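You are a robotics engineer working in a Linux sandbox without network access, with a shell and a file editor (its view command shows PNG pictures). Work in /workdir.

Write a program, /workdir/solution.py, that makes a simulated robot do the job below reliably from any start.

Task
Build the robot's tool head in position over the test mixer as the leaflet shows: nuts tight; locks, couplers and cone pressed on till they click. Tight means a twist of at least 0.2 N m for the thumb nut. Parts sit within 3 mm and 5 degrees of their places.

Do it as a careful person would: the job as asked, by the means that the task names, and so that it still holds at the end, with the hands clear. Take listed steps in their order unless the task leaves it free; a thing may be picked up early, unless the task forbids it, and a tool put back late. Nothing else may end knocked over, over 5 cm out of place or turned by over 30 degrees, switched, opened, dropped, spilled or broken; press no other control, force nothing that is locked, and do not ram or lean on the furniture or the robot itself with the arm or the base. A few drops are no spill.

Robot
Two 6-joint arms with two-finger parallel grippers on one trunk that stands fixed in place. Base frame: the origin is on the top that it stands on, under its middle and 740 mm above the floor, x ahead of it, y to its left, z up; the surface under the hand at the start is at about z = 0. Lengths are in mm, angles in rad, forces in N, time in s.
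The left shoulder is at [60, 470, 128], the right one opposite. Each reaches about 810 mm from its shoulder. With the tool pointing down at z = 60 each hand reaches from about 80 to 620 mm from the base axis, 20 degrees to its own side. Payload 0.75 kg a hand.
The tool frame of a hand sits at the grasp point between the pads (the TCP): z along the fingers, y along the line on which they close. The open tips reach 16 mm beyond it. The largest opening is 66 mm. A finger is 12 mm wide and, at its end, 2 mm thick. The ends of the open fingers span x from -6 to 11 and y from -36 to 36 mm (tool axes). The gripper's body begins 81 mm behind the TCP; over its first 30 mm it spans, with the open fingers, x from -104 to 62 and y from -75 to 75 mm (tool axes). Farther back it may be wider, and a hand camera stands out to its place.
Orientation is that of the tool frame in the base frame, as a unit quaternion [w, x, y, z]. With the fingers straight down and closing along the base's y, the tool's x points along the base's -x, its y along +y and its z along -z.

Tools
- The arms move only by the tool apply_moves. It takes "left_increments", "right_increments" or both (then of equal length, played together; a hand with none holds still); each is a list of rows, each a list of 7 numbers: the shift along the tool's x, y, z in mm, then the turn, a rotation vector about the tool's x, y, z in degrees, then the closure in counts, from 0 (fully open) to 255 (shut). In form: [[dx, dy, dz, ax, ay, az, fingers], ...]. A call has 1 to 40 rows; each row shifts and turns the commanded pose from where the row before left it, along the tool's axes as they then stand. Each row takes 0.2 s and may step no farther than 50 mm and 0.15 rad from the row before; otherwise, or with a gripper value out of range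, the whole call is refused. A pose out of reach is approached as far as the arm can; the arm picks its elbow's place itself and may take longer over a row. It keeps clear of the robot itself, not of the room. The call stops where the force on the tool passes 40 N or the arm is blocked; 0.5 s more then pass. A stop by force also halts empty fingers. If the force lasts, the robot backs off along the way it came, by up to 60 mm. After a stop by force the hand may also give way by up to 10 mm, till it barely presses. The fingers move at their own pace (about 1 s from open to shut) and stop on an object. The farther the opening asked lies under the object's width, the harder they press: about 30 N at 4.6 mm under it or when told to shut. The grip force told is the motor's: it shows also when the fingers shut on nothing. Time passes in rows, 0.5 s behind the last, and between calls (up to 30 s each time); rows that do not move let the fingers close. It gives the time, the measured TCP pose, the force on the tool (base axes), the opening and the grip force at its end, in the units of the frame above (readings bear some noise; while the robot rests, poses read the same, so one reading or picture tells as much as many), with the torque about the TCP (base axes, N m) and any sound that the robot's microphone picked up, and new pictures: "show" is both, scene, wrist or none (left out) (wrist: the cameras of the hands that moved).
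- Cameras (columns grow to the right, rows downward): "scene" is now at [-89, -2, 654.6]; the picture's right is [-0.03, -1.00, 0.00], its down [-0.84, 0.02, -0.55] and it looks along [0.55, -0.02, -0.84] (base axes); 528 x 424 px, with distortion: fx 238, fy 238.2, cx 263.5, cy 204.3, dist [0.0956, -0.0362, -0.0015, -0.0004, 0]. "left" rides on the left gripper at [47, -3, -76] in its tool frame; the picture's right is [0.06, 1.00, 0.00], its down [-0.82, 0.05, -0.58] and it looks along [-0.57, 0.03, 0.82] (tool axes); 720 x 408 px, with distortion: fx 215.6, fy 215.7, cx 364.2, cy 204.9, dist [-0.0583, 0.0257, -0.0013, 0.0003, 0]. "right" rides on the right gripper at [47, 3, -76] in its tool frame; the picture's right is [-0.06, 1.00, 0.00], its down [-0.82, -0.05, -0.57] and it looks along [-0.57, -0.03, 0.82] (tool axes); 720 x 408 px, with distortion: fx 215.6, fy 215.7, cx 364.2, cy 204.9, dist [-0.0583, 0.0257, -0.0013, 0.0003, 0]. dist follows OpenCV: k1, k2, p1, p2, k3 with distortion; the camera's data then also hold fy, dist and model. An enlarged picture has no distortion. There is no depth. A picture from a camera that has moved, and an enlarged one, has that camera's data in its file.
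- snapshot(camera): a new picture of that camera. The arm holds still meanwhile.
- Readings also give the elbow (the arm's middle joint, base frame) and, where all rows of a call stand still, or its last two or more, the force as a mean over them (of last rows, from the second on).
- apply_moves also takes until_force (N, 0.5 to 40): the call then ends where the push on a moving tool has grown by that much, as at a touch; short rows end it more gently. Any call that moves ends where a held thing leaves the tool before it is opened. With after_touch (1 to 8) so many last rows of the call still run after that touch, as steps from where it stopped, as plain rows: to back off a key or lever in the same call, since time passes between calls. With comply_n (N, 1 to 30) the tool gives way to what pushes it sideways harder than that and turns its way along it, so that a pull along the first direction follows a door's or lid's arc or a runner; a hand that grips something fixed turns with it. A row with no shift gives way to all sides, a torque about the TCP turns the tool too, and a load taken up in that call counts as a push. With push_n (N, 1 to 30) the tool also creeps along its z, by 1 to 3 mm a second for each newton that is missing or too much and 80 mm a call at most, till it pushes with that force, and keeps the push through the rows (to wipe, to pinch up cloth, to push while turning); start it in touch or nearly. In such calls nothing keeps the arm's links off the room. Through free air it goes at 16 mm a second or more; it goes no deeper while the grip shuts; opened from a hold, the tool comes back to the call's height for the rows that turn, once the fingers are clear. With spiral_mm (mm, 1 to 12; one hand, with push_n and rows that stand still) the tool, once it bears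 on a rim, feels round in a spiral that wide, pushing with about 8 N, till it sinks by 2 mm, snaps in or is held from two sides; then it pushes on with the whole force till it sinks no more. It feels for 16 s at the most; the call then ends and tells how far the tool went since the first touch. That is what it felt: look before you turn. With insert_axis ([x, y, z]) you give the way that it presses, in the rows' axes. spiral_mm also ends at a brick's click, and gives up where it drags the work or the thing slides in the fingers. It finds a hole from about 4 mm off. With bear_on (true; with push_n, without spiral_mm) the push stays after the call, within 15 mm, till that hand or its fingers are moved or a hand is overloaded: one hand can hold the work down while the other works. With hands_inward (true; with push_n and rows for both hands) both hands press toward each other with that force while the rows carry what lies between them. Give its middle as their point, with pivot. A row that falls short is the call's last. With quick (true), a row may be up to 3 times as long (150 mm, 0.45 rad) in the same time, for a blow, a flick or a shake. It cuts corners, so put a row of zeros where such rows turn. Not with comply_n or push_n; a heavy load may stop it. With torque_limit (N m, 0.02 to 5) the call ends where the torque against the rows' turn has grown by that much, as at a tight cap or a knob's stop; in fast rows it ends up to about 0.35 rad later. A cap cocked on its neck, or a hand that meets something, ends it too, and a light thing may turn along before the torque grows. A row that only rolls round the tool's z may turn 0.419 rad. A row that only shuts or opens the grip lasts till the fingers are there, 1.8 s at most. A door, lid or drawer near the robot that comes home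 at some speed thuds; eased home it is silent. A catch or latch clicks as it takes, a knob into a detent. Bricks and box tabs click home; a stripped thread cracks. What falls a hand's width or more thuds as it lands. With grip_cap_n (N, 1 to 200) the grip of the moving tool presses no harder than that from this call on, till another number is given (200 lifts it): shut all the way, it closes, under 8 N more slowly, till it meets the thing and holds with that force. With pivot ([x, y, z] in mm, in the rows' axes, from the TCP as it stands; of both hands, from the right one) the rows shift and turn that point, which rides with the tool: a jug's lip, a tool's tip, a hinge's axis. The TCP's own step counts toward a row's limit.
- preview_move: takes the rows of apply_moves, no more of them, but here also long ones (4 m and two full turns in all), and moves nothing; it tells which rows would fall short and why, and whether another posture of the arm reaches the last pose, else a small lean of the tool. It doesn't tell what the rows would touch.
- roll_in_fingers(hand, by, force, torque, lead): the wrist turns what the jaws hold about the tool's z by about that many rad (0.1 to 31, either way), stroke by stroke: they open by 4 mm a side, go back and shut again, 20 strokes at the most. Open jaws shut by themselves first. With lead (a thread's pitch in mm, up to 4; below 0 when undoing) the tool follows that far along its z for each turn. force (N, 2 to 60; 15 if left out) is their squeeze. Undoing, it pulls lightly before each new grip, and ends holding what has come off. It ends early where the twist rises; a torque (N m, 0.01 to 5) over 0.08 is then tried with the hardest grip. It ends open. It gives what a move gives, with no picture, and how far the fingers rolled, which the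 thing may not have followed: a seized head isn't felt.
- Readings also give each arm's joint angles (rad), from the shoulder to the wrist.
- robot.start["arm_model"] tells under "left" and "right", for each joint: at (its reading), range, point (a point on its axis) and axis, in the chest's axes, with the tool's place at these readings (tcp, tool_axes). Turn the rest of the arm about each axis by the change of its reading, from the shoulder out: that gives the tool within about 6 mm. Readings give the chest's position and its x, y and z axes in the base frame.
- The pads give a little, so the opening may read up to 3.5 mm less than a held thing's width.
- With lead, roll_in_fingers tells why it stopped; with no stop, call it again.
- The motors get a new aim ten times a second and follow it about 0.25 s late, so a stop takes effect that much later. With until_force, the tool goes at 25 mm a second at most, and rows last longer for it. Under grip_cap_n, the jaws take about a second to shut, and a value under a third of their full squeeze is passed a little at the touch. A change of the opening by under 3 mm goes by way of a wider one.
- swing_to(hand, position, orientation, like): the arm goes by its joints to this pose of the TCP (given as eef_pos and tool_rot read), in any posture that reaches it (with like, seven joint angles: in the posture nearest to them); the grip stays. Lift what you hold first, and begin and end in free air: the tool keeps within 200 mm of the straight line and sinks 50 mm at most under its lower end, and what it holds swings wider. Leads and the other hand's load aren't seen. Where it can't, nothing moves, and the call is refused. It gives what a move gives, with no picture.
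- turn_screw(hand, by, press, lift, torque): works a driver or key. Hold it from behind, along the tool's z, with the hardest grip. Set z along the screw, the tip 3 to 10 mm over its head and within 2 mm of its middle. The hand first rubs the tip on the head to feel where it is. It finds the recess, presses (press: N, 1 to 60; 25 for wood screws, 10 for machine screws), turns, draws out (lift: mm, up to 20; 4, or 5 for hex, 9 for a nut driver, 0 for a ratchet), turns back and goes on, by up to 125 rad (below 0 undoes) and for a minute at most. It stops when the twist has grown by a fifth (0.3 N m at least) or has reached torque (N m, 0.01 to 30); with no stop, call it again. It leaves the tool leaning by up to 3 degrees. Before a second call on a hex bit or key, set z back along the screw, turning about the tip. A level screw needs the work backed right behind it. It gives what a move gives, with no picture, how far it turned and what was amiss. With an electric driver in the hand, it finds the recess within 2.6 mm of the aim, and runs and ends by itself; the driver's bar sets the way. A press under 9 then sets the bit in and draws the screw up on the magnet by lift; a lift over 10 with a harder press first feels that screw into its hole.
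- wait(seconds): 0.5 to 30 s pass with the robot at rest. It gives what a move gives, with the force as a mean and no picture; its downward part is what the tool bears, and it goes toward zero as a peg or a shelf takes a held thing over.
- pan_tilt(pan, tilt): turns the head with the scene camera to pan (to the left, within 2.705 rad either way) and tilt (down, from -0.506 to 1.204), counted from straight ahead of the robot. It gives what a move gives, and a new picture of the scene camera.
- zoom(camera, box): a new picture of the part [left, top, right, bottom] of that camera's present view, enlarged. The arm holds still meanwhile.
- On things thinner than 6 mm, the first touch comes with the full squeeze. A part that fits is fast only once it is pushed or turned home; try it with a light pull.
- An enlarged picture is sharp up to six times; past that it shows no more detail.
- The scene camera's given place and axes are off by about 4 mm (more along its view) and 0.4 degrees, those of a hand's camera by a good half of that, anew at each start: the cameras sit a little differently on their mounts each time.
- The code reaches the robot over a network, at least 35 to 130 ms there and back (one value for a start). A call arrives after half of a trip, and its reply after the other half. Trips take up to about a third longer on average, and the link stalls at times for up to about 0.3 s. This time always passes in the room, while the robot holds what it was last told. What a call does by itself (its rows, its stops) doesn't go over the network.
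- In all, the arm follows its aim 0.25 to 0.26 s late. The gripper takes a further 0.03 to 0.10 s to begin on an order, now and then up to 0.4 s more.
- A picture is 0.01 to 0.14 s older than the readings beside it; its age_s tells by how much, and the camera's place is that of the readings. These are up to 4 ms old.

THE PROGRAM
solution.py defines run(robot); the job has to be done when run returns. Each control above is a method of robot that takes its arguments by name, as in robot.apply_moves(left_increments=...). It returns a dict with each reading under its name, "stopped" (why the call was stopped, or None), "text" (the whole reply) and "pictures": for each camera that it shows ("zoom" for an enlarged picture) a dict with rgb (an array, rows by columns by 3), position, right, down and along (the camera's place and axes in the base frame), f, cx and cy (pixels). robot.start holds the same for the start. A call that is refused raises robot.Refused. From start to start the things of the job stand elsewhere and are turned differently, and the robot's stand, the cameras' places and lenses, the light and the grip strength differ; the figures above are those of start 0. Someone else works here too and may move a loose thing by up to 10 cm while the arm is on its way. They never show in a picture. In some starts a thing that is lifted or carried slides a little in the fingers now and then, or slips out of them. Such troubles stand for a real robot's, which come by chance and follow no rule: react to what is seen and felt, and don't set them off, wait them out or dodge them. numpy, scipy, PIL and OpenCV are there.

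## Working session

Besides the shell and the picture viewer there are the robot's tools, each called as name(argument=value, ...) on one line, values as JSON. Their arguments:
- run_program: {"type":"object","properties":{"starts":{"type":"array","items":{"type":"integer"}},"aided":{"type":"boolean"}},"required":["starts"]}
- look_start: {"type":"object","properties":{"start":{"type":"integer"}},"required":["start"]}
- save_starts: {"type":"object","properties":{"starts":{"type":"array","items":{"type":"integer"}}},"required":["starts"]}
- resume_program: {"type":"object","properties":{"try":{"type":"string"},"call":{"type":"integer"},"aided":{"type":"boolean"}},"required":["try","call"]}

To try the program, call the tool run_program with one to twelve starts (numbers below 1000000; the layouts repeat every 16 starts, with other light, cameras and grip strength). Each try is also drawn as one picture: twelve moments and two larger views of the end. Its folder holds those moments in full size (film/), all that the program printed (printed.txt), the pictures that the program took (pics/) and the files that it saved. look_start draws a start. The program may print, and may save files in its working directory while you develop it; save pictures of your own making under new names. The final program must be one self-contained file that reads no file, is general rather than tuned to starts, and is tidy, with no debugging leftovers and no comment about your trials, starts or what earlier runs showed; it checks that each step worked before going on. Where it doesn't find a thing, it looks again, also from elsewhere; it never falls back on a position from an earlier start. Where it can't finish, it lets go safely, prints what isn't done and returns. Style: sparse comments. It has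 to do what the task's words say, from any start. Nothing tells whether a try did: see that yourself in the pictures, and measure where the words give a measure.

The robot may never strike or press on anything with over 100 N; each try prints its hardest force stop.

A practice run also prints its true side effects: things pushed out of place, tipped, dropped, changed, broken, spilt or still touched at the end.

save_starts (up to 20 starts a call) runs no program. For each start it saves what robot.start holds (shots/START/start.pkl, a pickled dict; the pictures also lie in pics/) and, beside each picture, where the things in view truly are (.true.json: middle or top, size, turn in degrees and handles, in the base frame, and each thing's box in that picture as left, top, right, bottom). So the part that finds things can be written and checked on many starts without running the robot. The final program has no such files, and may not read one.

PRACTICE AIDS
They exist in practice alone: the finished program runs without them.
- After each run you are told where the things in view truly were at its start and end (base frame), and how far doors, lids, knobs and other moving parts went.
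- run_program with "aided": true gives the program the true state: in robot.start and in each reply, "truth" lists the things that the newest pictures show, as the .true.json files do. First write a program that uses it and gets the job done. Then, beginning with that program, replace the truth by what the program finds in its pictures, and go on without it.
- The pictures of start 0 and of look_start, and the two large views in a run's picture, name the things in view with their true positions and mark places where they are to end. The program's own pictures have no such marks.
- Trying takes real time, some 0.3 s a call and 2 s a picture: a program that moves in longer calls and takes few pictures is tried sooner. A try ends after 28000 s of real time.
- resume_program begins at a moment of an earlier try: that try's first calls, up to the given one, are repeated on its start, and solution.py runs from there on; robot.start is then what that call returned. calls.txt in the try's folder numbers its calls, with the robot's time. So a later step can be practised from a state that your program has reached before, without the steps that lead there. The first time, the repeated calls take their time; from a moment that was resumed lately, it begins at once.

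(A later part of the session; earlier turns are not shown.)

```bash
cd /workdir; cat dev/show.sh dev/span.sh; cat dev/devtools.py; grep -n "pop" runs/028_start0/dev.txt | head
```

```text
#!/bin/bash
# show.sh RUN [pattern] : condensed dev log
grep -E "${2:-##|REPLY}" /workdir/runs/$1/dev.txt | grep -v '## found\|STATE' | sed 's/  */ /g; s/\[ /[/g; s/ \]/]/g; s/## //; s/; the commanded pose is now the measured one//' | cut -c1-${3:-260}
#!/bin/bash
# span.sh RUN FROM TO [regex] [width]
sed 's/  */ /g; s/\[ /[/g; s/ \]/]/g; s/; the commanded pose is now the measured one//; s/ dq \[.*lead \[[^]]*\]//' /workdir/runs/$1/dev.txt | awk -F'[][]' -v a=$2 -v b=$3 '$2>=a && $2<=b' | grep -E "${4:-.}" | cut -c1-${5:-170}
"""Development-only logging for the program."""
import os, time, re, numpy as np, cv2, draw
class Dev:
    def __init__(s): s.n=0; s.f=None; s.robot=None; s.t0=time.time(); s.c0=time.process_time()
    def log(s,*a):
        if s.robot is None: return
        if s.f is None: s.f=open('dev.txt','w'); os.makedirs('fits',exist_ok=True)
        with np.printoptions(precision=1,suppress=True,linewidth=220):
            print(f'[{s.robot.n}]',*[f'{x:.2f}' if isinstance(x,float) else x for x in a],file=s.f,flush=True)
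    def say(s,*a): s.log('##',*a)
    def reply(s,arm,r):
        ls=[l for l in r['text'].split('\n') if l and not re.match(r'(left|right)_|clock|chest|head|picture|(left|right) joints allow|stops so far',l)]
        if ls: s.log('  REPLY',' / '.join(ls)[:500])
    def went(s,arm,goal,lead,q):
        if s.robot is None: return
        turn_of,inv,carry=(s.G[k] for k in ('turn_of','inv','carry'))
        s.log('  went',arm.side[0],goal[:3,3],'miss',carry(arm.tool,(3,0,12))-carry(goal,(3,0,12)),np.degrees(turn_of(arm.tool@inv(goal))),'dq',(arm.q-q)*1e3,'lead',lead*1e3,'F',np.array(arm.reply[arm.side+'_wrist_force']),'w',arm.opening)
    def fit(s,name,pic,fit,things,others):
        if s.robot is None: return
        s.n+=1; k=[1,1,1,57.3,57.3,57.3]
        s.log(f'  fit#{s.n}',name,fit.score,fit.count,'x',fit.x*k,'sd',np.sqrt(np.abs(np.diag(fit.cov)))*k)
        im=draw.overlay(pic,[([(sh,fit.move@T) for sh,T in things],others)],1)
        cv2.imwrite(f'fits/{s.n:03d}.jpg',im[...,::-1],[1,80])
        import pickle
        pickle.dump(dict(name=name,call=s.robot.n,cam=pic.cam,f=pic.f,c=pic.c,mask=cv2.imencode('.png',pic.mask.astype(np.uint8))[1],things=things,others=others,move=fit.move,frame=fit.frame,prior=np.linalg.inv(fit.stiffness),score=fit.score,cov=fit.cov),open(f'fits/{s.n:03d}.pkl','wb'))
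    def truth(s,arm,thing):
        if s.robot is None or not s.G.get('TRUTH'): return
        r=s.robot.snapshot(camera=arm.side)
        tr=r.get('truth') or []
        for t in (tr['things'] if isinstance(tr,dict) else tr):
            if t.get('name')==thing.kind.name and abs(t['centre'][1]-thing.T[1,3])<20 and t['centre'][2]>100: s.say('   truth',t['centre'],t['yaw'],t.get('tilt'))
    def save(s,job,k):
        import pickle
        d=dict(k=k,call=s.robot.n,table={a:b for a,b in job.table.__dict__.items() if a not in('robot','head','strangers')},
               arms=[{a:b for a,b in arm.__dict__.items() if a not in('robot','camera')} for arm in job.arms],
               strangers=cv2.imencode('.png',np.uint16(np.vstack(job.table.strangers)))[1])
        import __main__,sys
        ts=job.table.things
        class P(pickle.Pickler):
            def persistent_id(self,o):
                n=type(o).__name__
                if n=='Kind': return ('K',o.name)
                if n=='Thing': return ('T',id(o),o.kind.name,{a:b for a,b in o.__dict__.items() if a!='kind'})
        with open(f'state_{k}.pkl','wb') as f: P(f).dump(d)
        s.say('STATE',k,'call',s.robot.n)
    def load(s,job,path,G):
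        import pickle
        kinds={v.name:v for v in G.values() if type(v).__name__=='Kind'}; made={}
        class U(pickle.Unpickler):
            def persistent_load(self,p):
                if p[0]=='K': return kinds[p[1]]
                if p[1] not in made: made[p[1]]=t=G['Thing'](kinds[p[2]],None); t.fast=True; t.__dict__.update(p[3])
                return made[p[1]]
        d=U(open(path,'rb')).load()
        job.table.__dict__.update(d['table']); job.table.strangers=np.split(np.float32(cv2.imdecode(d['strangers'],-1)),4)
        for arm,a in zip(job.arms,d['arms']): arm.__dict__.update(a)
        job.pops=job.heard('pop')
        if s.robot: s.robot.n=d['call']
        return d['k']
    def start(s,robot,G):
        import rec,pickle
        s.G=G
        s.resume=G.get('RESUME'); s.stop=G.get('STOP',99)
        if s.resume:
            first=rec.load(os.path.dirname(s.resume))[0][2]
            s.robot=rec.Rec(robot,dict(first,pictures={c:dict(p,rgb=np.zeros((424,528,3) if c=='scene' else (408,720,3),np.uint8)) for c,p in first['pictures'].items()}))
        else: s.robot=rec.Rec(robot)
        return s.robot
DEV=Dev()
902:[732]   REPLY heard: pop
908:[746]   REPLY heard: pop
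```

View /workdir/start0/pics/000_scene.png

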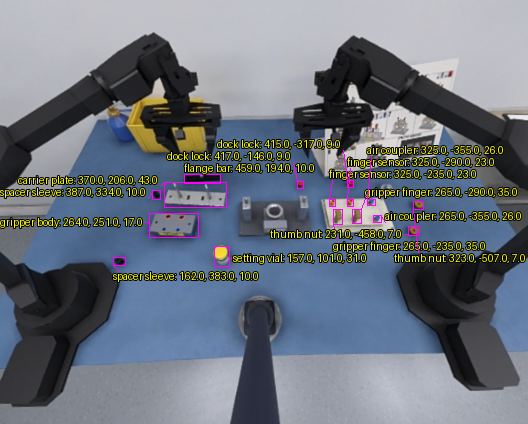

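```bash
cd /workdir; dev/span.sh 028_start0 700 790 . 200
```

```text
[700] ## twist 25.10 4.02 0.70 0.05 [-1.2 0.4 2.2]
[703] went r [286.3 6.3 189.5] miss [-1.6 -0.7 -5.8] [-0.9 0.6 -0.2] F [-10.6 -21.6 -8.5] w 37.30
[704] went r [286.3 6.3 189.5] miss [0.5 -0.2 -2.] [-0.1 -0. -0.2] F [12.7 25.6 8.8] w 37.30
[705] went r [286.3 6.3 189.5] miss [-0.5 -0.2 0.4] [0.1 0.1 0.2] F [11.3 22.2 8.3] w 37.30
[707] ## twist 25.70 3.80 0.68 0.02 [-0.9 1. -0.2]
[711] ## twist 25.60 3.58 0.69 0.05 [-1. 1. -0.8]
[714] went r [286.3 6.3 189.3] miss [-0.4 -1. 1.8] [0.1 -0.1 -0.] F [1.6 4.2 5.8] w 36.60
[716] ## twist 25.20 3.36 0.68 0.04 [-2.1 0.7 -0.3]
[719] went r [286.3 6.3 189.2] miss [0.2 0.4 0.9] [0.3 -0.3 0.1] F [5.8 11.7 -0.4] w 36.90
[721] ## twist 25.60 3.14 0.68 0.02 [-0. 1.2 1.]
[724] went r [286.3 6.3 189.1] miss [0.2 0.6 0.3] [0.1 -0.1 0.1] F [-1.5 -3.4 1.3] w 36.80
[726] ## twist 25.60 2.92 0.68 0.02 [0.1 1.8 -0.6]
[729] went r [286.3 6.3 189.] miss [0.6 0.9 0.8] [-0.1 0.1 -0.2] F [11.3 21.3 7.7] w 36.50
[730] went r [286.3 6.3 189.] miss [0.4 0.5 1.3] [-0.1 0.1 -0.] F [12. 23. 7.1] w 36.50
[732] REPLY heard: pop
[732] ## twist 25.20 2.70 0.68 0.04 [-0.5 0.5 1.8]
[735] went r [286.3 6.3 188.9] miss [-0.4 0.8 1.7] [0.3 -0.2 0.1] F [5.6 9.9 6.7] w 37.30
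[737] ## twist 25.90 2.48 0.68 0.01 [-0. 1.5 1.3]
[741] ## twist 25.80 2.26 0.70 0.05 [-0.3 1.3 -0.8]
[744] went r [286.3 6.3 188.6] miss [0.5 -0.3 1.] [0.1 -0.2 0.1] F [10.7 22.6 7.2] w 36.60
[746] REPLY heard: pop
[746] ## twist 25.10 2.04 0.68 0.04 [-1. -0.7 5.]
[749] went r [286.3 6.3 188.5] miss [0.6 0. 2.5] [0.2 -0.2 -0.2] F [-5.2 -9.5 -1.6] w 37.30
[750] went r [286.3 6.3 188.5] miss [-0.2 0. -1.] [-0.1 0.2 0.1] F [10. 17.7 3.1] w 37.30
[752] ## twist 25.90 1.82 0.68 0.07 [-1.7 0.1 2.7]
[755] went r [286.3 6.3 188.4] miss [0.2 0.9 0.7] [0.3 -0.1 0.1] F [-9.7 -20.8 -8.3] w 36.70
[757] ## twist 25.90 1.60 0.68 0.06 [0.7 1.4 -0.4]
[760] went r [286.3 6.3 188.3] miss [-1. 0. 1.1] [0.2 -0.2 -0.] F [13.3 25.2 8.9] w 36.50
[762] ## twist 25.20 1.38 0.68 0.08 [-0.8 0.3 2.7]
[765] went r [286.3 6.3 188.2] miss [-0.4 0.4 -1.3] [-0.1 0.1 -0.] F [-3.3 -7.2 0.] w 37.30
[767] ## twist 25.80 1.16 0.68 0.04 [0.1 1.3 -1.8]
[770] went r [286.3 6.3 188.1] miss [-0.4 0.6 1.4] [0.4 -0.1 -0.] F [9.8 20.1 4.9] w 36.60
[772] ## twist 25.50 0.94 0.68 0.04 [0.1 0.8 2.1]
[775] went r [286.3 6.3 188.] miss [-0.2 0.3 3.7] [0.5 -0.2 -0.2] F [0.2 0.6 4.8] w 36.60
[776] went r [286.3 6.3 188.] miss [0.3 -1.5 -3.6] [-0.8 0.2 0.1] F [-11.2 -21.8 -8.7] w 36.60
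[777] went r [286.3 6.3 188.] miss [0.1 0.4 -1.3] [0.1 -0. 0.2] F [9.5 17.7 3.6] w 36.60
[779] ## twist 25.30 0.72 0.68 0.04 [-0.6 0.5 1.5]
[782] went r [286.3 6.3 187.9] miss [-0. -1. 1.3] [-0. 0. -0.] F [-0.9 -0.5 4.] w 37.40
[784] ## twist 26.30 0.50 0.68 0.00 [-1.1 0.9 0.8]
[787] went r [286.3 6.3 187.8] miss [0.3 0.2 0.8] [0.1 -0. 0.1] F [13.4 25.8 8.1] w 36.70
[789] ## twist 25.50 0.28 0.68 0.07 [0.7 1.4 1.]
```

```bash
cd /workdir; for r in 020_start0 021_start0 023_start2 024_start2 025_start2; do echo == $r; grep -o "grip_cap_n[^,)]*" runs/$r/calls.txt | sort | uniq -c; grep -c roll_in runs/$r/calls.txt; ls runs/$r | tr '\n' ' '; done; tail -5 runs/024_start2/calls.txt; dev/show.sh 024_start2 'twist|truth|stroke' 150 | head -40; grep STATE runs/028_start0/dev.txt
```

```text
== 020_start0
0
calls.txt film film.png pics printed.txt solution.py == 021_start0
0
calls.txt dev.txt film film.png fits log.pkl pics printed.txt solution.py == 023_start2
0
calls.txt dev.txt film film.png fits log.pkl pics printed.txt solution.py state_9.pkl == 024_start2
0
calls.txt dev.txt film film.png fits log.pkl pics printed.txt solution.py state_10.pkl state_9.pkl == 025_start2
0
calls.txt dev.txt film film.png fits log.pkl pics printed.txt solution.py state_10.pkl state_9.pkl 1123 1994.5 s apply_moves
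1124 1995.6 s apply_moves
1125 1997.0 s apply_moves
1126 1997.1 s zoom
1127 2004.2 s apply_moves
[520] stroke 4 26.10 26.10 4.10 2.49 0.07 [-1.6 0.6 1.] [-0.1 -0.8 -1.8]
[526] stroke 4 26.60 26.00 2.10 2.49 0.04 [3.1 4. 1.6] [-0.5 0.1 -1.2]
[532] stroke 4 26.60 26.10 3.80 2.50 0.06 [-0.9 -0.7 -0.3] [-0.2 -1.1 -1.8]
[537] stroke 4 26.80 25.90 4.50 2.50 0.03 [-0.7 0.1 0.3] [-0.4 -0.8 -2.4]
[543] stroke 4 26.50 26.30 5.00 2.50 0.04 [5.4 6.7 0.] [-0.4 -1. -2.2]
[550] stroke 4 26.20 25.90 5.00 2.50 0.03 [3.5 5.3 -0.5] [-0.2 -1. -1.1]
[555] stroke 4 26.50 26.20 2.30 2.51 0.03 [1.1 2. 0.5] [-0.4 -1. -0.8]
[563] stroke 4 26.70 29.20 4.90 2.49 0.38 [2.2 9.6 -6.4] [-5.3 8.6 -1.6]
[569] stroke 4 25.90 26.20 3.50 2.47 0.46 [1.6 19.9 -1.7] [-10.5 12.9 0.1]
[577] stroke 4 26.10 20.50 2.60 1.13 -0.04 [-1.5 2.9 6.9] [-7.4 3. -1.3]
[586] stroke 4 26.70 27.40 2.90 2.44 0.46 [0.3 19.2 -3.6] [-9.3 12.4 -1.8]
[594] stroke 200 25.30 24.70 24.70 -0.12 -0.19 [-0.5 -1. 2.5] [-0.9 -2.6 -3.9]
[600] stroke 200 25.50 24.60 25.40 -0.23 -0.18 [-0.8 -0.1 0.2] [-1.1 -2.9 -3.]
[651] stroke 4 26.70 25.80 3.80 -0.49 -0.05 [-0.5 -3.5 -0.5] [-0.5 0.6 -1.3]
[657] stroke 4 26.50 25.70 4.00 2.48 0.06 [0.9 0.9 3.9] [0.6 -1.3 -2.6]
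[664] stroke 4 26.90 26.20 2.80 2.49 0.02 [4.7 7.5 0.] [-0.7 -0.8 -1.3]
[670] stroke 4 26.70 26.50 3.20 2.48 0.03 [-3. -4.5 -0.6] [-0.2 -0.5 -3.]
[676] stroke 4 27.10 26.00 2.60 2.48 0.05 [7.7 14.4 0.2] [-0.1 -1.2 -0.2]
[682] stroke 4 26.50 26.00 4.50 2.48 0.03 [5.6 8. 7.8] [0.8 -2.1 -3.1]
[688] stroke 4 26.70 25.80 3.60 2.49 0.08 [5.7 10.7 0.6] [-0. -1.1 0.2]
[696] stroke 4 26.40 26.10 4.30 2.49 0.00 [-2.1 -3.3 0.9] [0.4 -3.1 0.8]
[701] stroke 4 26.80 26.50 3.50 2.46 0.44 [-3.4 14.7 -3.9] [-12.3 10.5 1.8]
[706] stroke 4 26.20 26.60 4.40 2.47 0.37 [-2.6 12.2 -3.5] [-13. 11. 2.4]
[715] stroke 4 26.30 28.20 0.70 -0.46 0.02 [4.4 9.7 2.6] [-17.1 21.9 5.7]
[723] stroke 4 26.30 28.30 1.30 -0.45 0.12 [4.7 11. 2.8] [-17.4 22.3 5.3]
[732] stroke 200 25.40 24.40 25.20 -0.03 -0.17 [-3. -3.6 0.4] [-0.8 -3.3 -0.3]
[738] stroke 200 25.40 25.50 25.30 -0.27 -0.15 [-3. -4.7 -4.5] [-0.2 -0.8 -1.6]
[758] stroke 4 26.60 27.20 3.50 2.48 0.27 [5.7 23.2 0.2] [-7.8 8.3 3.4]
[766] stroke 4 26.50 19.10 0.00 0.00 0.03 [1.5 2.2 2.2] [-7.7 24.3 7.9]
[776] stroke 4 36.00 36.00 2.30 -2.50 -0.40 [14.8 12.3 -9.2] [14.5 -5. 1.2]
[782] stroke 4 37.70 37.70 3.20 -2.50 -0.26 [8.4 8.1 -9.3] [7.4 -1.5 2.5]
[791] stroke 200 25.20 0.00 19.60 0.20 0.02 [-3.4 -4.6 -2.4] [1.6 -8.6 1.6]
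[798] stroke 200 24.40 0.00 19.80 0.43 -0.03 [-2. -2.3 -1.] [0.1 -8.1 0.7]
[806] stroke 200 24.30 0.10 19.30 0.18 0.00 [-1.3 -2.9 -2.4] [1.9 -8.5 1.6]
[814] stroke 200 25.10 0.00 19.60 0.16 0.00 [-2.3 -3.5 -1.6] [1.4 -8.6 1.7]
[823] stroke 200 24.90 0.00 19.90 0.35 0.03 [-3.7 -5.4 -2.5] [0.8 -8.5 1.5]
[831] stroke 200 24.50 0.10 19.50 0.20 0.02 [-0.2 -0.9 -0.2] [1.3 -8.3 1.5]
[838] stroke 200 25.20 0.10 20.10 0.34 -0.03 [-2.8 -4.5 -1.5] [1.6 -8.3 1.3]
[845] stroke 200 25.50 0.10 19.30 0.44 0.01 [-2.9 -6.3 -3.5] [0.7 -7.9 1.2]
[853] stroke 200 24.80 0.00 19.70 0.24 0.03 [-1.7 -2.1 -2.] [1.9 -8.1 2.1]
[38] ## STATE 0 call 38
[64] ## STATE 1 call 64
[110] ## STATE 2 call 110
[160] ## STATE 3 call 160
[206] ## STATE 4 call 206
[239] ## STATE 5 call 239
[314] ## STATE 6 call 314
[356] ## STATE 7 call 356
[427] ## STATE 8 call 427
[456] ## STATE 9 call 456
[833] ## STATE 10 call 833
```

```bash
cd /workdir; grep -n "felt" runs/028_start*/dev.txt | cut -c1-140; echo; sed 's/  */ /g; s/\[ /[/g; s/ \]/]/g' runs/028_start0/dev.txt | awk -F'[][]' '$2>=395 && $2<=427' | grep -v "slid\|plan" | cut -c1-230
```

```text
runs/028_start0/dev.txt:368:[234] ## felt gripper body [ 0.7 -1.6  3.3]
runs/028_start0/dev.txt:503:[309] ## felt finger sensor [-0.8  0.4  3.1]
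runs/028_start0/dev.txt:573:[351] ## felt air coupler [ 0.2 -0.9 -1. ]
runs/028_start0/dev.txt:616:[379] ## felt spacer sleeve [-0.4 -5.9 -4.3]
runs/028_start0/dev.txt:854:[646] ## felt thumb nut [1.1 1.3 5.2]
runs/028_start1/dev.txt:108:[59] ## felt setting vial [-0.1  1.6  0.7]
runs/028_start1/dev.txt:330:[198] ## felt gripper finger [-0.1  2.1  0.3]
runs/028_start1/dev.txt:637:[387] ## felt finger sensor [-1.4  1.8  1.6]
runs/028_start1/dev.txt:701:[422] ## felt finger sensor [-1.7  1.4  1.9]
runs/028_start1/dev.txt:736:[446] ## felt finger sensor [-3.5  0.  10.5]
runs/028_start1/dev.txt:743:[449] ## felt finger sensor [-5.1 -3.5  1.9]
runs/028_start1/dev.txt:803:[483] ## felt finger sensor [-2.2 -1.   4.2]
runs/028_start1/dev.txt:810:[486] ## felt finger sensor [-2.6 -0.7  4.1]
runs/028_start1/dev.txt:817:[489] ## felt finger sensor [ 0.7 -2.   3.6]
runs/028_start1/dev.txt:834:[499] ## felt finger sensor [-0.9 -2.9  4.4]
runs/028_start1/dev.txt:842:[502] ## felt finger sensor [-0.8 -0.2  6.3]
runs/028_start1/dev.txt:849:[505] ## felt finger sensor [ 1.6 -2.   6.1]
runs/028_start1/dev.txt:868:[517] ## felt finger sensor [1.7 0.  4.8]
runs/028_start3/dev.txt:217:[137] ## felt gripper finger [ 1.3  0.9 44.6]
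runs/028_start3/dev.txt:277:[180] ## felt gripper finger [ 2.4  3.  44.8]
runs/028_start3/dev.txt:294:[190] ## felt gripper finger [-1.5  1.  -0.1]
runs/028_start3/dev.txt:334:[214] ## felt dock lock [-0.1  0.3  2.6]
runs/028_start3/dev.txt:422:[276] ## felt gripper body [-1.4  1.9  0.2]
runs/028_start4/dev.txt:358:[237] ## felt gripper body [ 2.  -2.5  0.4]
runs/028_start4/dev.txt:496:[318] ## felt finger sensor [0.1 0.7 3.4]
runs/028_start4/dev.txt:613:[391] ## felt spacer sleeve [ 1.9 -4.9 -3.1]
runs/028_start5/dev.txt:511:[325] ## felt finger sensor [-1.5  2.4  3. ]
runs/028_start7/dev.txt:354:[226] ## felt gripper body [-0.2 -0.8  1. ]

[395] went l [136.5 19.5 39.5] miss [0.8 -0.5 -1.7] [0.1 0.1 0.] dq [2.1 6.6 -5.7 -1.1 2.2 1.9] lead [-0.9 -1.8 -16.6 0.2 3.6 3.] F [-2.2 17.5 -0.6] w 16.60
[396] fit#139 held spacer sleeve 0.89 55 x [-1.9 -0. -0.3 -0.1 -0.5 -0.] sd [0.1 0.1 0.3 0.3 0.3 0.5]
[396] ## SLID 0.89 [-1.9 -0. -0.3 -0.1 -0.5 -0.]
[397] went l [136. 21.3 21.7] miss [0.1 0.5 2.8] [0.2 -0.1 0.1] dq [-0.4 -3.7 -2.7 1.6 8.6 -2.8] lead [-1.3 -4.1 2.9 -4. -1.9 2.6] F [2.2 -3.1 13.] w 16.60
[399] went l [134.5 22.7 42.9] miss [0.2 0.3 -1.2] [0.2 0.1 0.1] dq [0.8 3. -0.4 -0.6 0.6 0.1] lead [3.1 -43.2 -14.6 0.5 3.1 -1.4] F [-0.2 2.4 -7.5] w 28.80
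[399] ## carry spacer sleeve right 0.66 [135.1 25.6 0.] [287.4 -93.6 138.] lean 0.00
[400] went l [270. 560. 290.] miss [-0.3 0.1 0.6] [-0. 0.3 -0.2] dq [-0.2 2.9 -4.4 1.3 6.3 3.1] lead [3. 0.7 -14.5 0.6 -2. 2.6] F [-7. -4.2 -6.7] w 28.80
[401] went r [135.9 28.5 86.] miss [0.3 -0.6 -1.1] [0.1 0. -0.3] dq [-1.2 -2.3 7.7 1.1 -7.1 3.2] lead [2.5 -2.7 -13.3 3.1 2.4 -2.8] F [-2.5 -17.7 -2.7] w 25.30
[403] fit#140 spacer sleeve 0.80 72 x [-0.1 3.4 -0.4 0.1 -0.1 -0.] sd [0.1 0.1 0.4 0.2 0.2 0.2]
[404] went r [135.6 31.7 43.] miss [-0.2 -0.3 0.] [-0. 0. 0.1] dq [-0. -0.5 0.7 0.9 1.1 -1.8] lead [2.8 -1.9 -0.5 -1.6 -1.2 -3.4] F [1.3 3.1 4.4] w 29.10
[405] fit#141 spacer sleeve 0.80 180 x [-0.6 0.3 0.2 -0. -0. 0.] sd [0.1 0.1 0.3 0.2 0.2 0.2]
[406] went r [135.1 31.9 24.] miss [0.5 0. -0.4] [-0. 0.1 0.1] dq [-1.4 1.5 -1.3 1.2 0.7 -4.1] lead [2.8 -1.7 -0.8 -1.8 -1.4 0.9] F [0.7 3.7 5.8] w 29.10
[407] ## gripped spacer sleeve 16.50
[407] off [0.4 0. -0.8 -0. 0. 0.]
[408] went r [135.6 32.2 29.2] miss [-0. 1.1 1.5] [0.1 -0.1 -0.] dq [1. 0.6 -6.4 -1.6 4.3 1.9] lead [2.2 -51.6 -16. -2. 3.4 1.8] F [0.2 -1.1 -7.1] w 16.50
[409] went r [135.5 33.2 75.7] miss [0.5 -0.4 1.5] [0. -0. -0.1] dq [-0.9 -2.9 -0.3 -0.6 3.1 1.2] lead [-1.6 -51.8 -13.8 -1.7 2.6 0.5] F [0.4 -0.4 -7.3] w 16.50
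[410] went r [287.4 -90.2 223.2] miss [0.8 -0.5 1.8] [0.2 -0.2 -0.1] dq [-1.8 -3.1 -1.5 -1.1 0.3 0.6] lead [-1.4 -45.2 -0.3 -1.6 -3.1 -2.9] F [9.5 15.2 5.5] w 16.50
[411] fit#142 held spacer sleeve 0.69 39 x [-0.7 -0.1 0.3 0. -0.4 0.] sd [0.1 0.1 0.3 0.3 0.3 0.5]
[411] fit#143 dock 0.65 390 x [0. -0. -0.3 0. -0.1 0.1] sd [0.1 0.1 0.3 0.1 0.1 0.1]
[412] went r [287.3 -90.8 209.4] miss [-0.4 0.9 0.3] [-0.1 -0. 0.2] dq [2.7 3.2 -5.9 -1.6 4.1 -0.6] lead [3.4 -1.2 0.2 -1.4 -3.1 -3.] F [1.4 0.5 6.1] w 16.50
[413] fit#144 held spacer sleeve 0.81 66 x [-0.1 -0.1 0.2 0. 0.2 0.] sd [0.1 0.1 0.2 0.3 0.3 0.5]
[413] fit#145 dock 0.62 414 x [-0.3 -1.1 0.2 -0.1 -0.1 0.2] sd [0.1 0.2 0.3 0.1 0.1 0.1]
[414] went r [287.2 -91. 207.7] miss [-1.1 -0.3 0.9] [0.1 -0. 0.] dq [1.7 -4.1 2.7 0.1 -0. 1.2] lead [-0.7 -44. 2.2 3.4 -3.9 -2.4] F [9.3 16.2 5.4] w 16.50
[415] went r [287.2 -91. 207.7] miss [-1.1 -0.4 1.2] [-0. 0. 0.] dq [1.4 -3.1 0.3 0.5 3.2 0.7] lead [-1.1 -9.8 1.3 3. -3.9 -2.7] F [-4. -7. -1.4] w 16.50
[416] went r [287.2 -91. 207.7] miss [0.7 -0.1 0.6] [0.1 -0.1 -0.1] dq [-1.5 -0.1 -1.9 -0. 0.6 0.5] lead [-1.3 -9.8 1.2 -1.2 -4.6 -2.8] F [0.6 0.1 2.5] w 16.50
[417] went r [287.2 -91. 199.3] miss [-0.2 0.5 -0.3] [0.1 -0.1 0.3] dq [1. 0.1 0.9 -0.1 -2.5 -3.3] lead [2.5 -12.6 1.8 0.1 -4.7 -3.3] F [4.6 6.9 5.4] w 16.50
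[418] went r [287.2 -91. 190.3] miss [0.3 0.6 -0.3] [0.2 -0.1 0.1] dq [-0.6 -0.6 1.6 1.3 -5. -2.8] lead [-2. -4.2 1.8 3.2 -4.7 0.7] F [1.7 3.1 5.7] w 16.50
[419] went r [287.2 -91. 181.3] miss [-0.1 0.7 -0.1] [0.2 0. 0.2] dq [0.3 0.3 -0.2 1.7 -2.2 -2.6] lead [2.5 -2.3 1.8 -1.2 -4.7 0.7] F [2.2 2.2 6.6] w 16.50
[420] went r [287.2 -91. 172.3] miss [-0.3 0.9 0.4] [0.2 0. 0.2] dq [1. 0.5 -2.1 1.6 -0.6 -2.6] lead [-1.3 -2.3 1.8 -1.2 -4.7 0.7] F [2. 3.5 5.5] w 16.50
[421] went r [287.2 -91. 163.3] miss [-0.1 0.9 0.2] [0.2 0. 0.2] dq [0.5 0.7 -1.8 1.6 -1.2 -3.8] lead [-2. -2.3 1.8 -1.2 -4.7 0.7] F [0.8 3.7 5.8] w 16.50
[422] went r [287.2 -91. 158.7] miss [-0.1 0.8 2.1] [0.2 -0. 0.1] dq [0.3 -0.5 -6.3 1.5 4.5 -1.4] lead [-2. -2.3 1.8 -1.2 -4.7 0.7] F [4.6 8.8 16.2] w 16.50
[422] ## lowered spacer sleeve [-0.1 0.8 -0.9]
[423] fit#146 held spacer sleeve 0.80 41 x [-0. -0. 0.1 0. 0.1 0.] sd [0.2 0.1 0.3 0.4 0.6 0.5]
[423] ## stands [0.2 0.7 -1.3] 0.15
[424] went r [287.4 -90.4 161.] miss [0. 0.5 0.8] [-0. 0.1 -0.1] dq [0. 2.1 -5.8 1.2 4.8 0.9] lead [-2. -4.7 -13.7 -1.2 0.3 0.7] F [-7.9 -12.7 -5.4] w 16.50
[426] went r [287.4 -89.9 186.] miss [0.6 -0.4 -0.7] [-0.1 0.1 -0.1] dq [-1.8 1.5 0.2 0.4 0.3 -0.6] lead [-2. -42.7 -13.7 -1.2 0.3 -3.] F [-0.1 0. -8.] w 28.60
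[427] fit#147 dock 0.63 508 x [0.4 -0.5 0.1 -0.2 -0. 0.1] sd [0.1 0.1 0.2 0.1 0.1 0.1]
[427] fit#148 check spacer sleeve 0.82 44 x [1.2 -0.6 -3.4 -0.3 0.3 0.] sd [0.3 0.1 0.5 0.5 0.9 1.]
[427] ## checked spacer sleeve 0.82 [0.6 1.2 -3.4]
[427] ## STATE 8 call 427
[427] ## carry flange bar left 2.73 [455.1 196. -0.] [287.4 -45.6 158.] lean 20.00
```

```bash
cd /workdir; sed 's/  */ /g; s/\[ /[/g; s/ \]/]/g' runs/028_start0/dev.txt | awk -F'[][]' '$2>=368 && $2<=384' | grep -v "slid\|plan" | cut -c1-230;  sed 's/  */ /g; s/\[ /[/g; s/ \]/]/g' runs/028_start4/dev.txt | awk -F'[][]' '$2>=380 && $2<=396' | grep -v "slid\|plan" | cut -c1-230
```

```text
[368] went l [385.5 337.9 31.3] miss [0.2 0. 0.8] [-0.1 -0.2 0.1] dq [0.2 -3.3 1.4 0.5 -1.9 -1.3] lead [3. -31.7 -14.1 -2.7 4. 2.4] F [-0.9 1. -7.7] w 16.80
[369] went l [385.7 337.9 77.1] miss [0.8 -0.5 0.9] [0. -0.1 -0.1] dq [-0.8 -0. -3.5 0.7 1.7 0.3] lead [3. -30.6 -14.6 -2.8 4.4 2.6] F [-0.9 0.4 -8.] w 16.80
[370] went l [287.3 0.7 225.3] miss [-0.9 0.6 -0.9] [0.3 -0.3 -0.] dq [-4. -2.7 6.6 7.6 -1.1 -2.] lead [-1.3 -2.9 -13.3 -2.9 4.1 2.6] F [-10.2 19.3 -10.] w 16.80
[371] fit#130 held spacer sleeve 0.85 32 x [-1. 0.1 0.4 -0.1 -0.7 0.] sd [0.2 0.1 0.3 0.3 0.4 0.5]
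[371] fit#131 dock 0.78 338 x [-0.2 -0.5 0.2 -0. 0.1 0.] sd [0.1 0.2 0.3 0.1 0.1 0.1]
[372] went l [287.3 1.6 211.6] miss [-0.7 0. -1.7] [0.1 0.1 0.] dq [-1.1 -0.8 6.8 -0.2 -3.8 -1.4] lead [4. -2. 1.7 -4.5 -0.7 3.] F [2.7 -5.1 6.9] w 16.80
[373] fit#132 held spacer sleeve 0.78 65 x [-0.2 -0.1 0. 0.2 0.2 -0.] sd [0.1 0.1 0.2 0.3 0.3 0.5]
[373] fit#133 dock 0.74 462 x [0.1 -0.6 0.3 -0. -0. 0.1] sd [0.1 0.2 0.2 0.1 0.1 0.1]
[374] went l [287.3 1.8 209.5] miss [-0.2 0.8 1.7] [-0.2 -0.4 -0.2] dq [-1.1 -8.3 8.4 3.9 -5.2 3.] lead [-0.3 -45.9 -0.6 0.1 0. 3.3] F [10. -21.1 8.1] w 16.80
[375] went l [287.3 1.8 209.5] miss [-0.4 0.5 7.4] [-0.4 -0.3 0.] dq [-0.6 -5.6 -15. 1. 12.5 -1.4] lead [3.9 -43. -3.6 -4.6 1.1 2.7] F [4.7 -9. 3.1] w 16.80
[376] went l [287.3 1.8 209.5] miss [-0.4 0.3 -0.8] [0.2 0. 0.1] dq [-1.1 -0.4 3.1 1.7 -0.2 -1.7] lead [4.5 -1.7 -0.1 -5.4 -0.9 3.] F [1.3 -5.1 6.] w 16.80
[377] went l [287.3 1.8 199.7] miss [-0.5 -0.2 3.8] [-0.3 -0.1 0.2] dq [-1. -4.7 -4.4 0.3 2.7 -4.3] lead [4.7 -41.1 -1.2 -5.8 -0.9 3.3] F [10.3 -22.3 9.6] w 16.80
[378] went l [287.3 1.8 190.7] miss [-0.4 -0.5 9.9] [-1.3 -0.4 -0.3] dq [1.5 -17.1 -2. -6. -3.6 5.7] lead [4.7 -38.1 -1.2 -5.8 -0.9 3.3] F [6. -14.7 7.4] w 16.80
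[378] ## lowered spacer sleeve [-0.3 -0.8 37.]
[379] REPLY the left tool went since the first touch: [-0.6, -4.0, -3.6]
[379] ## felt spacer sleeve [-0.4 -5.9 -4.3]
[380] fit#134 held spacer sleeve 0.70 31 x [-1.3 0.2 -0.5 0. -0.2 -0.] sd [0.2 0.1 0.3 0.4 0.5 0.5]
[380] ## stands [-0.3 -5.1 -3.9] 3.68
[381] went l [286. -0.8 159.4] miss [0. -1.9 -0.1] [-0. -0. 0.] dq [-1.7 6.2 -9.7 0.2 2.6 -2.] lead [0.9 -15.9 -15.6 -1.6 4.1 -0.7] F [1.2 8.1 17.] w 16.10
[383] went l [287. -3.5 179.5] miss [-5.5 -1.8 -12.4] [1. 0.5 -0.2] dq [-11.4 13.1 17.3 1.1 -11.3 -8.] lead [4.7 -35.3 -15.6 -1.3 4.1 -0.7] F [-7.4 17.1 -5.9] w 29.30
[384] fit#135 dock 0.68 383 x [-0.6 -0.1 0.1 0.1 -0. 0.1] sd [0.1 0.1 0.2 0.1 0.1 0.1]
[384] fit#136 check spacer sleeve 0.84 34 x [1.3 -0.4 -2.1 0.3 -0. -0.] sd [0.4 0.2 0.4 0.6 0.8 1.]
[384] ## checked spacer sleeve 0.84 [-0.4 -1.3 -2.1]
[384] ## carry spacer sleeve left 8.27 [160.7 384.9 -0.] [135. 25. 0.] lean 15.00
[380] went l [175.2 318. 24.] miss [1. -0.6 0.2] [0.1 0.3 0.1] dq [6.3 6.4 -6.5 -5.5 4.5 7.8] lead [2.8 4.9 -2.7 -4.8 -1.4 4.5] F [-1.4 -2.6 8.] w 29.10
[381] ## gripped spacer sleeve 16.80
[381] off [0.8 -0. -0. -0. -0.2 0.]
[382] went l [175.8 317.4 29.9] miss [-0.9 1.3 -1.6] [0. -0.1 -0.] dq [-2. -1.1 8.2 2.6 -8. -3.1] lead [-2.9 -22.7 -9.3 0.8 2.7 -1.1] F [0.3 -0.3 -11.3] w 16.80
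[383] went l [174.9 318.7 73.4] miss [-0.2 -0.3 -0.4] [-0.1 0.2 -0.2] dq [2.8 2.2 -0. -4.8 -1.4 8.7] lead [-2.5 -22.2 -12.2 -2.6 4.3 -0.5] F [-0.6 -2.1 -8.6] w 16.80
[384] went l [238.5 1.1 223.9] miss [0.1 1.4 0.7] [-0.3 -0.1 0.2] dq [1. 0.4 -3.3 0.6 8.8 -2.6] lead [-3.1 -2.6 -12.2 1.2 4.5 1.8] F [-7.4 24.6 -11.5] w 16.80
[385] fit#125 held spacer sleeve 0.80 41 x [-0.8 0. 0.2 -0. -0.2 0.] sd [0.1 0.1 0.3 0.3 0.3 0.5]
[385] fit#126 dock 0.74 425 x [0.8 0.3 -0.5 -0.2 0.1 0.2] sd [0.1 0.1 0.3 0.1 0.1 0.1]
[386] went l [238.5 1.9 210.2] miss [-0.4 1.4 2.3] [-0.1 0. -0.1] dq [0.2 -6.7 3.4 -0.8 2.2 2.3] lead [1.2 -50.2 -0.5 -3.4 -2.2 2.3] F [9. -26.7 9.8] w 16.80
[387] fit#127 held spacer sleeve 0.82 67 x [-0. 0. -0.1 -0.1 0.2 -0.] sd [0.1 0.1 0.2 0.3 0.3 0.5]
[387] fit#128 dock 0.64 413 x [0.1 0.2 0.1 -0. 0.1 0.] sd [0.1 0.1 0.2 0.1 0.1 0.1]
[388] went l [238.5 1.9 208.1] miss [-0.2 0.6 0.4] [-0. 0.1 -0.1] dq [1. -2.7 3.1 -2.5 -0.1 1.7] lead [1.2 -24.1 -1.6 -3.2 -2.7 1.9] F [2. -7.5 4.] w 16.80
[389] went l [238.5 1.9 199.5] miss [0.3 0.2 3.3] [-0.3 -0.1 0.] dq [0.7 -2.7 -6.8 -0.3 4.4 0.3] lead [-3.5 -47.8 -2.7 1.8 -2.6 -2.5] F [5. -12.8 2.] w 16.80
[390] went l [238.5 1.9 190.5] miss [0.7 0.1 7.7] [-0.8 -0.4 0.1] dq [0.5 -9.5 -9.7 1.6 4.1 -1.3] lead [-3.5 -47.8 -2.7 1.8 -2.6 -2.5] F [7.1 -18.7 7.1] w 16.80
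[390] ## lowered spacer sleeve [0.8 -0.1 36.1]
[391] REPLY the left tool went since the first touch: [0.3, -4.0, -3.5]
[391] ## felt spacer sleeve [1.9 -4.9 -3.1]
[392] fit#129 held spacer sleeve 0.75 33 x [0.1 -0. -0.2 0. -0.4 0.] sd [0.2 0.1 0.3 0.4 0.6 0.5]
[392] ## stands [0.4 -5.2 -3.2] 2.89
[393] went l [238.6 -2.2 159.3] miss [1.4 0.3 -0.3] [-0. 0. 0.1] dq [2.9 1.3 -1.2 -0.2 -0. 1.9] lead [1. -26.1 -11. -2.7 2.4 1.5] F [-10.7 30.2 5.] w 16.70
[395] went l [243. -3.4 178.4] miss [1.5 -5.6 -23.2] [1.4 0.5 -0.1] dq [-1.5 48.2 -5.7 0.8 -15.7 1.1] lead [-3.5 -2.7 -11. -2.7 2.4 -2.5] F [-7.9 22.1 -7.4] w 28.60
[396] fit#130 dock 0.77 367 x [0.4 -0.7 0.5 0.1 0.1 0.2] sd [0.1 0.1 0.2 0.1 0.1 0.1]
[396] fit#131 check spacer sleeve 0.78 36 x [1.1 0. -1.4 -0.2 0.4 0.] sd [0.4 0.1 0.5 0.6 0.9 1.]
[396] ## checked spacer sleeve 0.78 [0. -1.1 -1.4]
[396] ## carry spacer sleeve left 4.38 [221.7 400.6 -0.] [110. 50. 0.] lean 0.00
```

```bash
cd /workdir; for r in 028_start0 028_start1 028_start3 028_start4 028_start5 028_start7; do sed 's/  */ /g; s/\[ /[/g; s/ \]/]/g' runs/$r/dev.txt | grep -v "fit#\|slid\|plan\|SLID\|stands\|REPLY" | grep -B2 -A3 "felt" | cut -c1-175 | sed 's/\[[^]]*\] dq/dq/' | head -${N:-21}; done | head -90
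```

```text
[233] went l [287.6 -43.7 207.2] miss [-0.6 0.1 6.4] dq [-1.1 -9.5 -3.3 0.8 0.9 -0.8] lead [2.2 -55.6 -1.3 -5.3 -7.3 2.6] F [8.2 -19. 4.1] w 59.70
[233] ## lowered gripper body [-0.4 -0.1 70.2]
[234] ## felt gripper body [0.7 -1.6 3.3]
[236] went l [287.9 -42.6 147.1] miss [0.1 -2.8 -0.4] dq [-1.2 7.3 -9.8 -2.9 -1.8 5.] lead [-1. -23.3 -15.2 -0.9 -2.8 -1.4] F [0.4 -2.9 0.4] w 59.70
[238] went l [288.8 -45.5 171.9] miss [1.5 -0. -4.2] dq [1.8 2.4 10.1 0.5 -12.8 3.6] lead [2.2 -46.6 -8.9 1.1 3.3 -1.4] F [-0.7 1.6 -8.] w 66.00
[239] ## checked gripper body 0.80 [0.8 -0.3 -0.3]
--
[308] went r [311.1 -64.4 168.7] miss [-0.4 -0. 8.6] dq [-0.3 -17. -1.9 2. 0.2 1.5] lead [-1.5 -28. 2.2 2.6 -0.8 -0.4] F [8.3 11.7 15.1] w 13.00
[308] ## lowered finger sensor [-0.2 0.4 18.1]
[309] ## felt finger sensor [-0.8 0.4 3.1]
[311] went r [309.6 -65.9 162.9] miss [0.1 0.5 -0.3] dq [0.2 1.2 -0.9 0.5 -1.3 -0.6] lead [0.3 -23.1 -21.5 0.3 4.2 1.4] F [-5.6 -8.6 -6.2] w 13.10
[313] went r [309.6 -65.2 187.1] miss [2.2 0.1 -0.8] dq [-2.5 2.5 -1.2 -2.6 -4.2 -1.2] lead [-2. -44.6 -21.5 -1.9 4.2 3.6] F [0.2 -1.4 -6.9] w 24.80
[314] ## checked finger sensor 0.82 [-0.4 -0. 2.8]
--
[350] went r [266.1 -62. 165.2] miss [0.1 1. 7.5] dq [-0.8 -12.4 -6.6 3.6 1.1 -4.2] lead [-2.4 -1.4 -0.5 2.3 -2.3 -3.6] F [3.7 8.5 21.3] w 12.20
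[350] ## lowered air coupler [0.2 1.4 9.9]
[351] ## felt air coupler [0.2 -0.9 -1.]
[352] ## pressed 1 4 [-1.8 -3.3 -2.4]
[353] went r [266.3 -63.7 162.5] miss [-0.2 -0.1 -0.5] dq [-0.4 0.5 0.9 1.4 0.1 -0.2] lead [-0.3 -26.1 -13.7 1. 2.7 -1.2] F [-0.2 0.7 -2.1] w 12.30
[355] went r [266.5 -63.9 184.2] miss [0.6 -0.5 -2.6] dq [-2.3 4.3 2.2 1.7 -0.7 -1.3] lead [-2.4 -45.5 -13.7 0.9 2.7 0.4] F [-0.5 -1.2 -8.3] w 25.30
--
[58] went r [296.1 -97.2 105.9] miss [0.3 1.1 5.5] dq [2. -7.6 -7.9 -2.7 7.8 3.7] lead [-1.9 -12.8 -4.1 2.8 -1.5 0.5] F [0.2 1.5 4.6] w 33.10
[58] ## lowered setting vial [0.6 1.4 30.3]
[59] ## felt setting vial [-0.1 1.6 0.7]
[61] went r [293.6 -97.8 82.3] miss [-0.3 -0. -0.4] dq [2.5 0.3 1.2 -5.3 -1.1 13.7] lead [2.5 -38.1 -12.8 -1.7 3.5 4.5] F [16. 4.1 3.4] w 33.10
[63] went r [283.4 -96.8 103.5] miss [-13. -5.4 -16.9] dq [16.5 21.9 24.1 8.8 11.5 19.3] lead [-1.2 -42.5 -12.8 2.8 3.5 0.5] F [3.2 -3.1 -8.6] w 46.60
[64] ## checked setting vial 0.74 [-0.2 0.9 3.]
--
[197] went r [295.9 -117.4 154.9] miss [0.9 2.3 13.3] dq [-0.3 -22.8 -13.1 3.4 2.1 0.3] lead [-2. -1.5 -1.9 2.5 -4.6 -1.8] F [1.1 4.8 26.] w 26.70
[197] ## lowered gripper finger [1.8 3.8 46.5]
[198] ## felt gripper finger [-0.1 2.1 0.3]
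[200] went r [295.1 -115.7 122.4] miss [0. 0.2 -0.2] dq [1.2 -0.2 0.9 -2. -2.2 3.3] lead [1.3 -28.6 -12.3 -2. 0.4 2.2] F [0.3 0.4 -0.4] w 26.70
[202] went r [295.2 -115.4 143.5] miss [0.1 -0.2 -3.6] dq [-0.5 5.1 5. 0.2 -6.2 -2.3] lead [2. -41.6 -12.3 0.1 0.4 -1.8] F [0.7 1.5 -7.2] w 39.10
[203] ## checked gripper finger 0.86 [-0.3 0.5 1.2]
--
[386] went r [318.4 -117. 158.8] miss [0.3 0.4 6.4] dq [0.8 -10.3 -6.6 -1.8 4.7 -0.8] lead [0.4 -2.6 1.7 -0.4 -3.7 2.9] F [1.3 1.6 19.1] w 12.50
[386] ## lowered finger sensor [0.6 0.6 3.4]
[387] ## felt finger sensor [-1.4 1.8 1.6]
[389] went r [316.2 -115.7 163.9] miss [-0. 0.7 -0.4] dq [0.5 5.3 -6.4 1.1 6.2 -1.7] lead [2.3 -24.1 -14.5 -1.9 1.3 2.9] F [-4.8 -14.6 7.6] w 13.10
[391] went r [313. -110.7 182.5] miss [-2.9 2.5 -7.7] dq [4.3 15. 4.2 9.5 -4.1 -6.9] lead [1.1 -38.4 -14.5 2.6 1.3 -1.1] F [-3.1 -8.2 -4.6] w 25.40
[392] ## checked finger sensor 0.80 [-1.3 0.9 3.7]
--
[136] went r [286. -120.7 161.7] miss [1.2 0. 6.] dq [-3.4 -6.7 -11. 2.1 9.3 -1.1] lead [-3.6 -0.7 -3.5 2.9 -1.5 0.4] F [4.1 5.5 19.5] w 26.70
[136] ## lowered gripper finger [1.3 0.5 46.1]
[137] ## felt gripper finger [1.3 0.9 44.6]
[139] went r [287. -120.9 175.2] miss [-1.8 -2. -5.2] dq [1.3 6.1 9.1 -1. 2.9 2.5] lead [-0.8 -36.5 -14.1 -1.6 3.5 0.4] F [-6.4 -9.2 -6.1] w 26.70
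[141] went r [286.3 -121.3 187.2] miss [0.8 2. -0.7] dq [1.4 7.4 -7.9 -0.4 0.9 -2.6] lead [0.9 -0.7 -3.5 -0.7 -1.5 -3.6] F [-0.3 -0.8 2.5] w 26.70
[143] went r [285.9 -120.9 172.8] miss [1.2 0.9 -0.5] dq [1.1 6.1 -7.1 -4.6 2.9 4.] lead [-3.9 -36.5 -0.8 3. -1.7 -3.1] F [9.6 13. 3.7] w 26.70
--
[179] went r [285.9 -73.5 161.8] miss [0.9 0.3 6.1] dq [-1.3 -5.6 -12.2 0.1 9.8 -5.3] lead [-2.3 -31.2 0.9 3.6 -3. 1.4] F [6.2 12.2 10.1] w 26.60
[179] ## lowered gripper finger [1.1 0.6 46.6]
[180] ## felt gripper finger [2.4 3. 44.8]
[182] went r [287.5 -73.4 175.1] miss [-0. -0.3 -8.5] dq [0.4 5.7 20. -1.3 -20.2 -11.3] lead [0. -41.8 -13.3 0.9 2. 0.3] F [-7.6 -9.7 -3.7] w 26.60
[184] went r [285.8 -74.1 187.1] miss [1.4 -0.2 1.] dq [-1.1 2.2 -6.9 -3.3 5.1 -6.3] lead [2.2 -42.6 0.9 -0.4 -3. 1.4] F [9.5 15. 5.1] w 26.60
[186] went r [285.6 -73.9 172.8] miss [-0.2 -0.1 -0.6] dq [0.6 0.9 0.7 -0.2 0.6 1.3] lead [-2.1 -43.2 3.3 4.2 -4. 0.4] F [9.4 15.6 3.9] w 26.60
--
[189] went r [285.6 -74.2 154.5] miss [0.6 0.1 11.7] dq [0.5 -18. -12. -3.2 10.2 2.7] lead [2.3 -4.4 3. 4.3 -4.2 -1.6] F [6.1 4.5 23.7] w 26.60
[189] ## lowered gripper finger [1.2 0.9 45.4]
[190] ## felt gripper finger [-1.5 1. -0.1]
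[192] went r [284.3 -75.8 121.2] miss [-0.4 -0.1 -0.2] dq [0.6 1.4 -1.5 -0. 3.4 1.1] lead [0.7 -28.7 -13.3 1.4 0.8 2.4] F [-1.4 -2.1 -3.6] w 26.60
[194] went r [284.1 -75.6 142.2] miss [0.6 -0.2 -2.4] dq [-0. 4.6 1. -2.8 -1.8 5.7] lead [0. -42.6 -13.3 -0.2 0.8 2.4] F [1. 0.7 -7.] w 39.00
[195] ## checked gripper finger 0.96 [-0.1 -0.2 1.2]
--
[236] went l [239.1 -42.8 190.2] miss [0.7 -0.9 12.8] dq [1.8 -17. -8.7 -3.7 -1.8 0.4] lead [-0.7 -17.2 -3. -2.1 -6.6 3.4] F [5.1 -9.5 18.1] w 59.60
[236] ## lowered gripper body [0.9 -1.6 60.2]
[237] ## felt gripper body [2. -2.5 0.4]
[239] went l [240. -43.5 143.4] miss [1.1 0.2 -0.3] dq [1.2 -0.1 1.3 2. -2.4 -3.6] lead [3.8 -28.7 -11.4 -3.9 -2.3 0.5] F [0.1 0.8 0.5] w 59.60
[241] went l [242.1 -44.2 168.4] miss [2.2 0.2 -5.5] dq [0.7 8.6 2.3 9.3 -4.9 -9.2] lead [0.6 -44.1 -5. -0.7 4.2 -0.6] F [-0.7 2. -7.7] w 65.80
[242] ## checked gripper body 0.83 [0.3 -1.1 -0.6]
--
[317] went r [264.7 -60.4 157.1] miss [-0.4 0.7 7.3] dq [1.4 -11.4 -7.4 0.5 5.4 0.2] lead [-6.5 -2.9 -4.8 2. 1.3 -1.] F [4.1 6.9 21.3] w 12.30
[317] ## lowered finger sensor [-0.3 0.9 4.3]
[318] ## felt finger sensor [0.1 0.7 3.4]
[320] went r [264.8 -61. 163.9] miss [-0.3 0.3 -0.4] dq [0. 1.8 -1.4 1.7 1. 7.8] lead [-3.4 -23.6 -15.8 4.3 6.3 0.] F [0.3 4.4 18.9] w 13.20
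[322] went r [267. -61.8 178.4] miss [-0.5 -4.3 -10.] dq [-2.4 7.1 23.5 -2.2 -5.3 10.8] lead [-2. -40.9 -15.8 5.9 6.3 1.1] F [-6.7 -10.7 -6.2] w 25.20
[323] ## checked finger sensor 0.87 [-0.5 -0.1 2.5]
--
[390] went l [238.5 1.9 190.5] miss [0.7 0.1 7.7] dq [0.5 -9.5 -9.7 1.6 4.1 -1.3] lead [-3.5 -47.8 -2.7 1.8 -2.6 -2.5] F [7.1 -18.7 7.1] w 16.80
[390] ## lowered spacer sleeve [0.8 -0.1 36.1]
[391] ## felt spacer sleeve [1.9 -4.9 -3.1]
[393] went l [238.6 -2.2 159.3] miss [1.4 0.3 -0.3] dq [2.9 1.3 -1.2 -0.2 -0. 1.9] lead [1. -26.1 -11. -2.7 2.4 1.5] F [-10.7 30.2 5.] w 16.70
[395] went l [243. -3.4 178.4] miss [1.5 -5.6 -23.2] dq [-1.5 48.2 -5.7 0.8 -15.7 1.1] lead [-3.5 -2.7 -11. -2.7 2.4 -2.5] F [-7.9 22.1 -7.4] w 28.60
[396] ## checked spacer sleeve 0.78 [0. -1.1 -1.4]
[324] went r [315.5 -170.2 160.4] miss [-0.2 -0.2 5.] dq [-0.1 -6.5 -8.4 0.3 11.5 -1.9] lead [3.1 -1.3 -0.2 -2.1 -3.2 2.9] F [3.1 2.3 20.] w 13.00
[324] ## lowered finger sensor [-0.1 -0.1 4.1]
[325] ## felt finger sensor [-1.5 2.4 3.]
[327] went r [313.7 -168.4 164.9] miss [-0.2 0.4 -0.5] dq [-0.2 3.2 -2.6 2.5 3. 6.] lead [1. -20.8 -12.8 2.4 1.8 0.9] F [-7.9 -12.3 10.2] w 13.00
[329] went r [313.4 -167.9 188.8] miss [-0.6 0.6 -8.4] dq [-0.4 11.1 13.6 4.8 -13.6 1.6] lead [-0.1 -37.8 -12.8 1.3 1.8 -1.1] F [-3.4 -6.6 -5.6] w 24.90
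[330] ## checked finger sensor 0.78 [0.5 -0.6 2.8]
[225] went r [289.1 -95.9 185.9] miss [0.7 -1.6 10.6] dq [-2.8 -17.9 -9.4 -0.4 10. 0.6] lead [2. -6.9 0.2 -2.4 -4.4 -1.6] F [3.8 3.9 22.4] w 60.00
```

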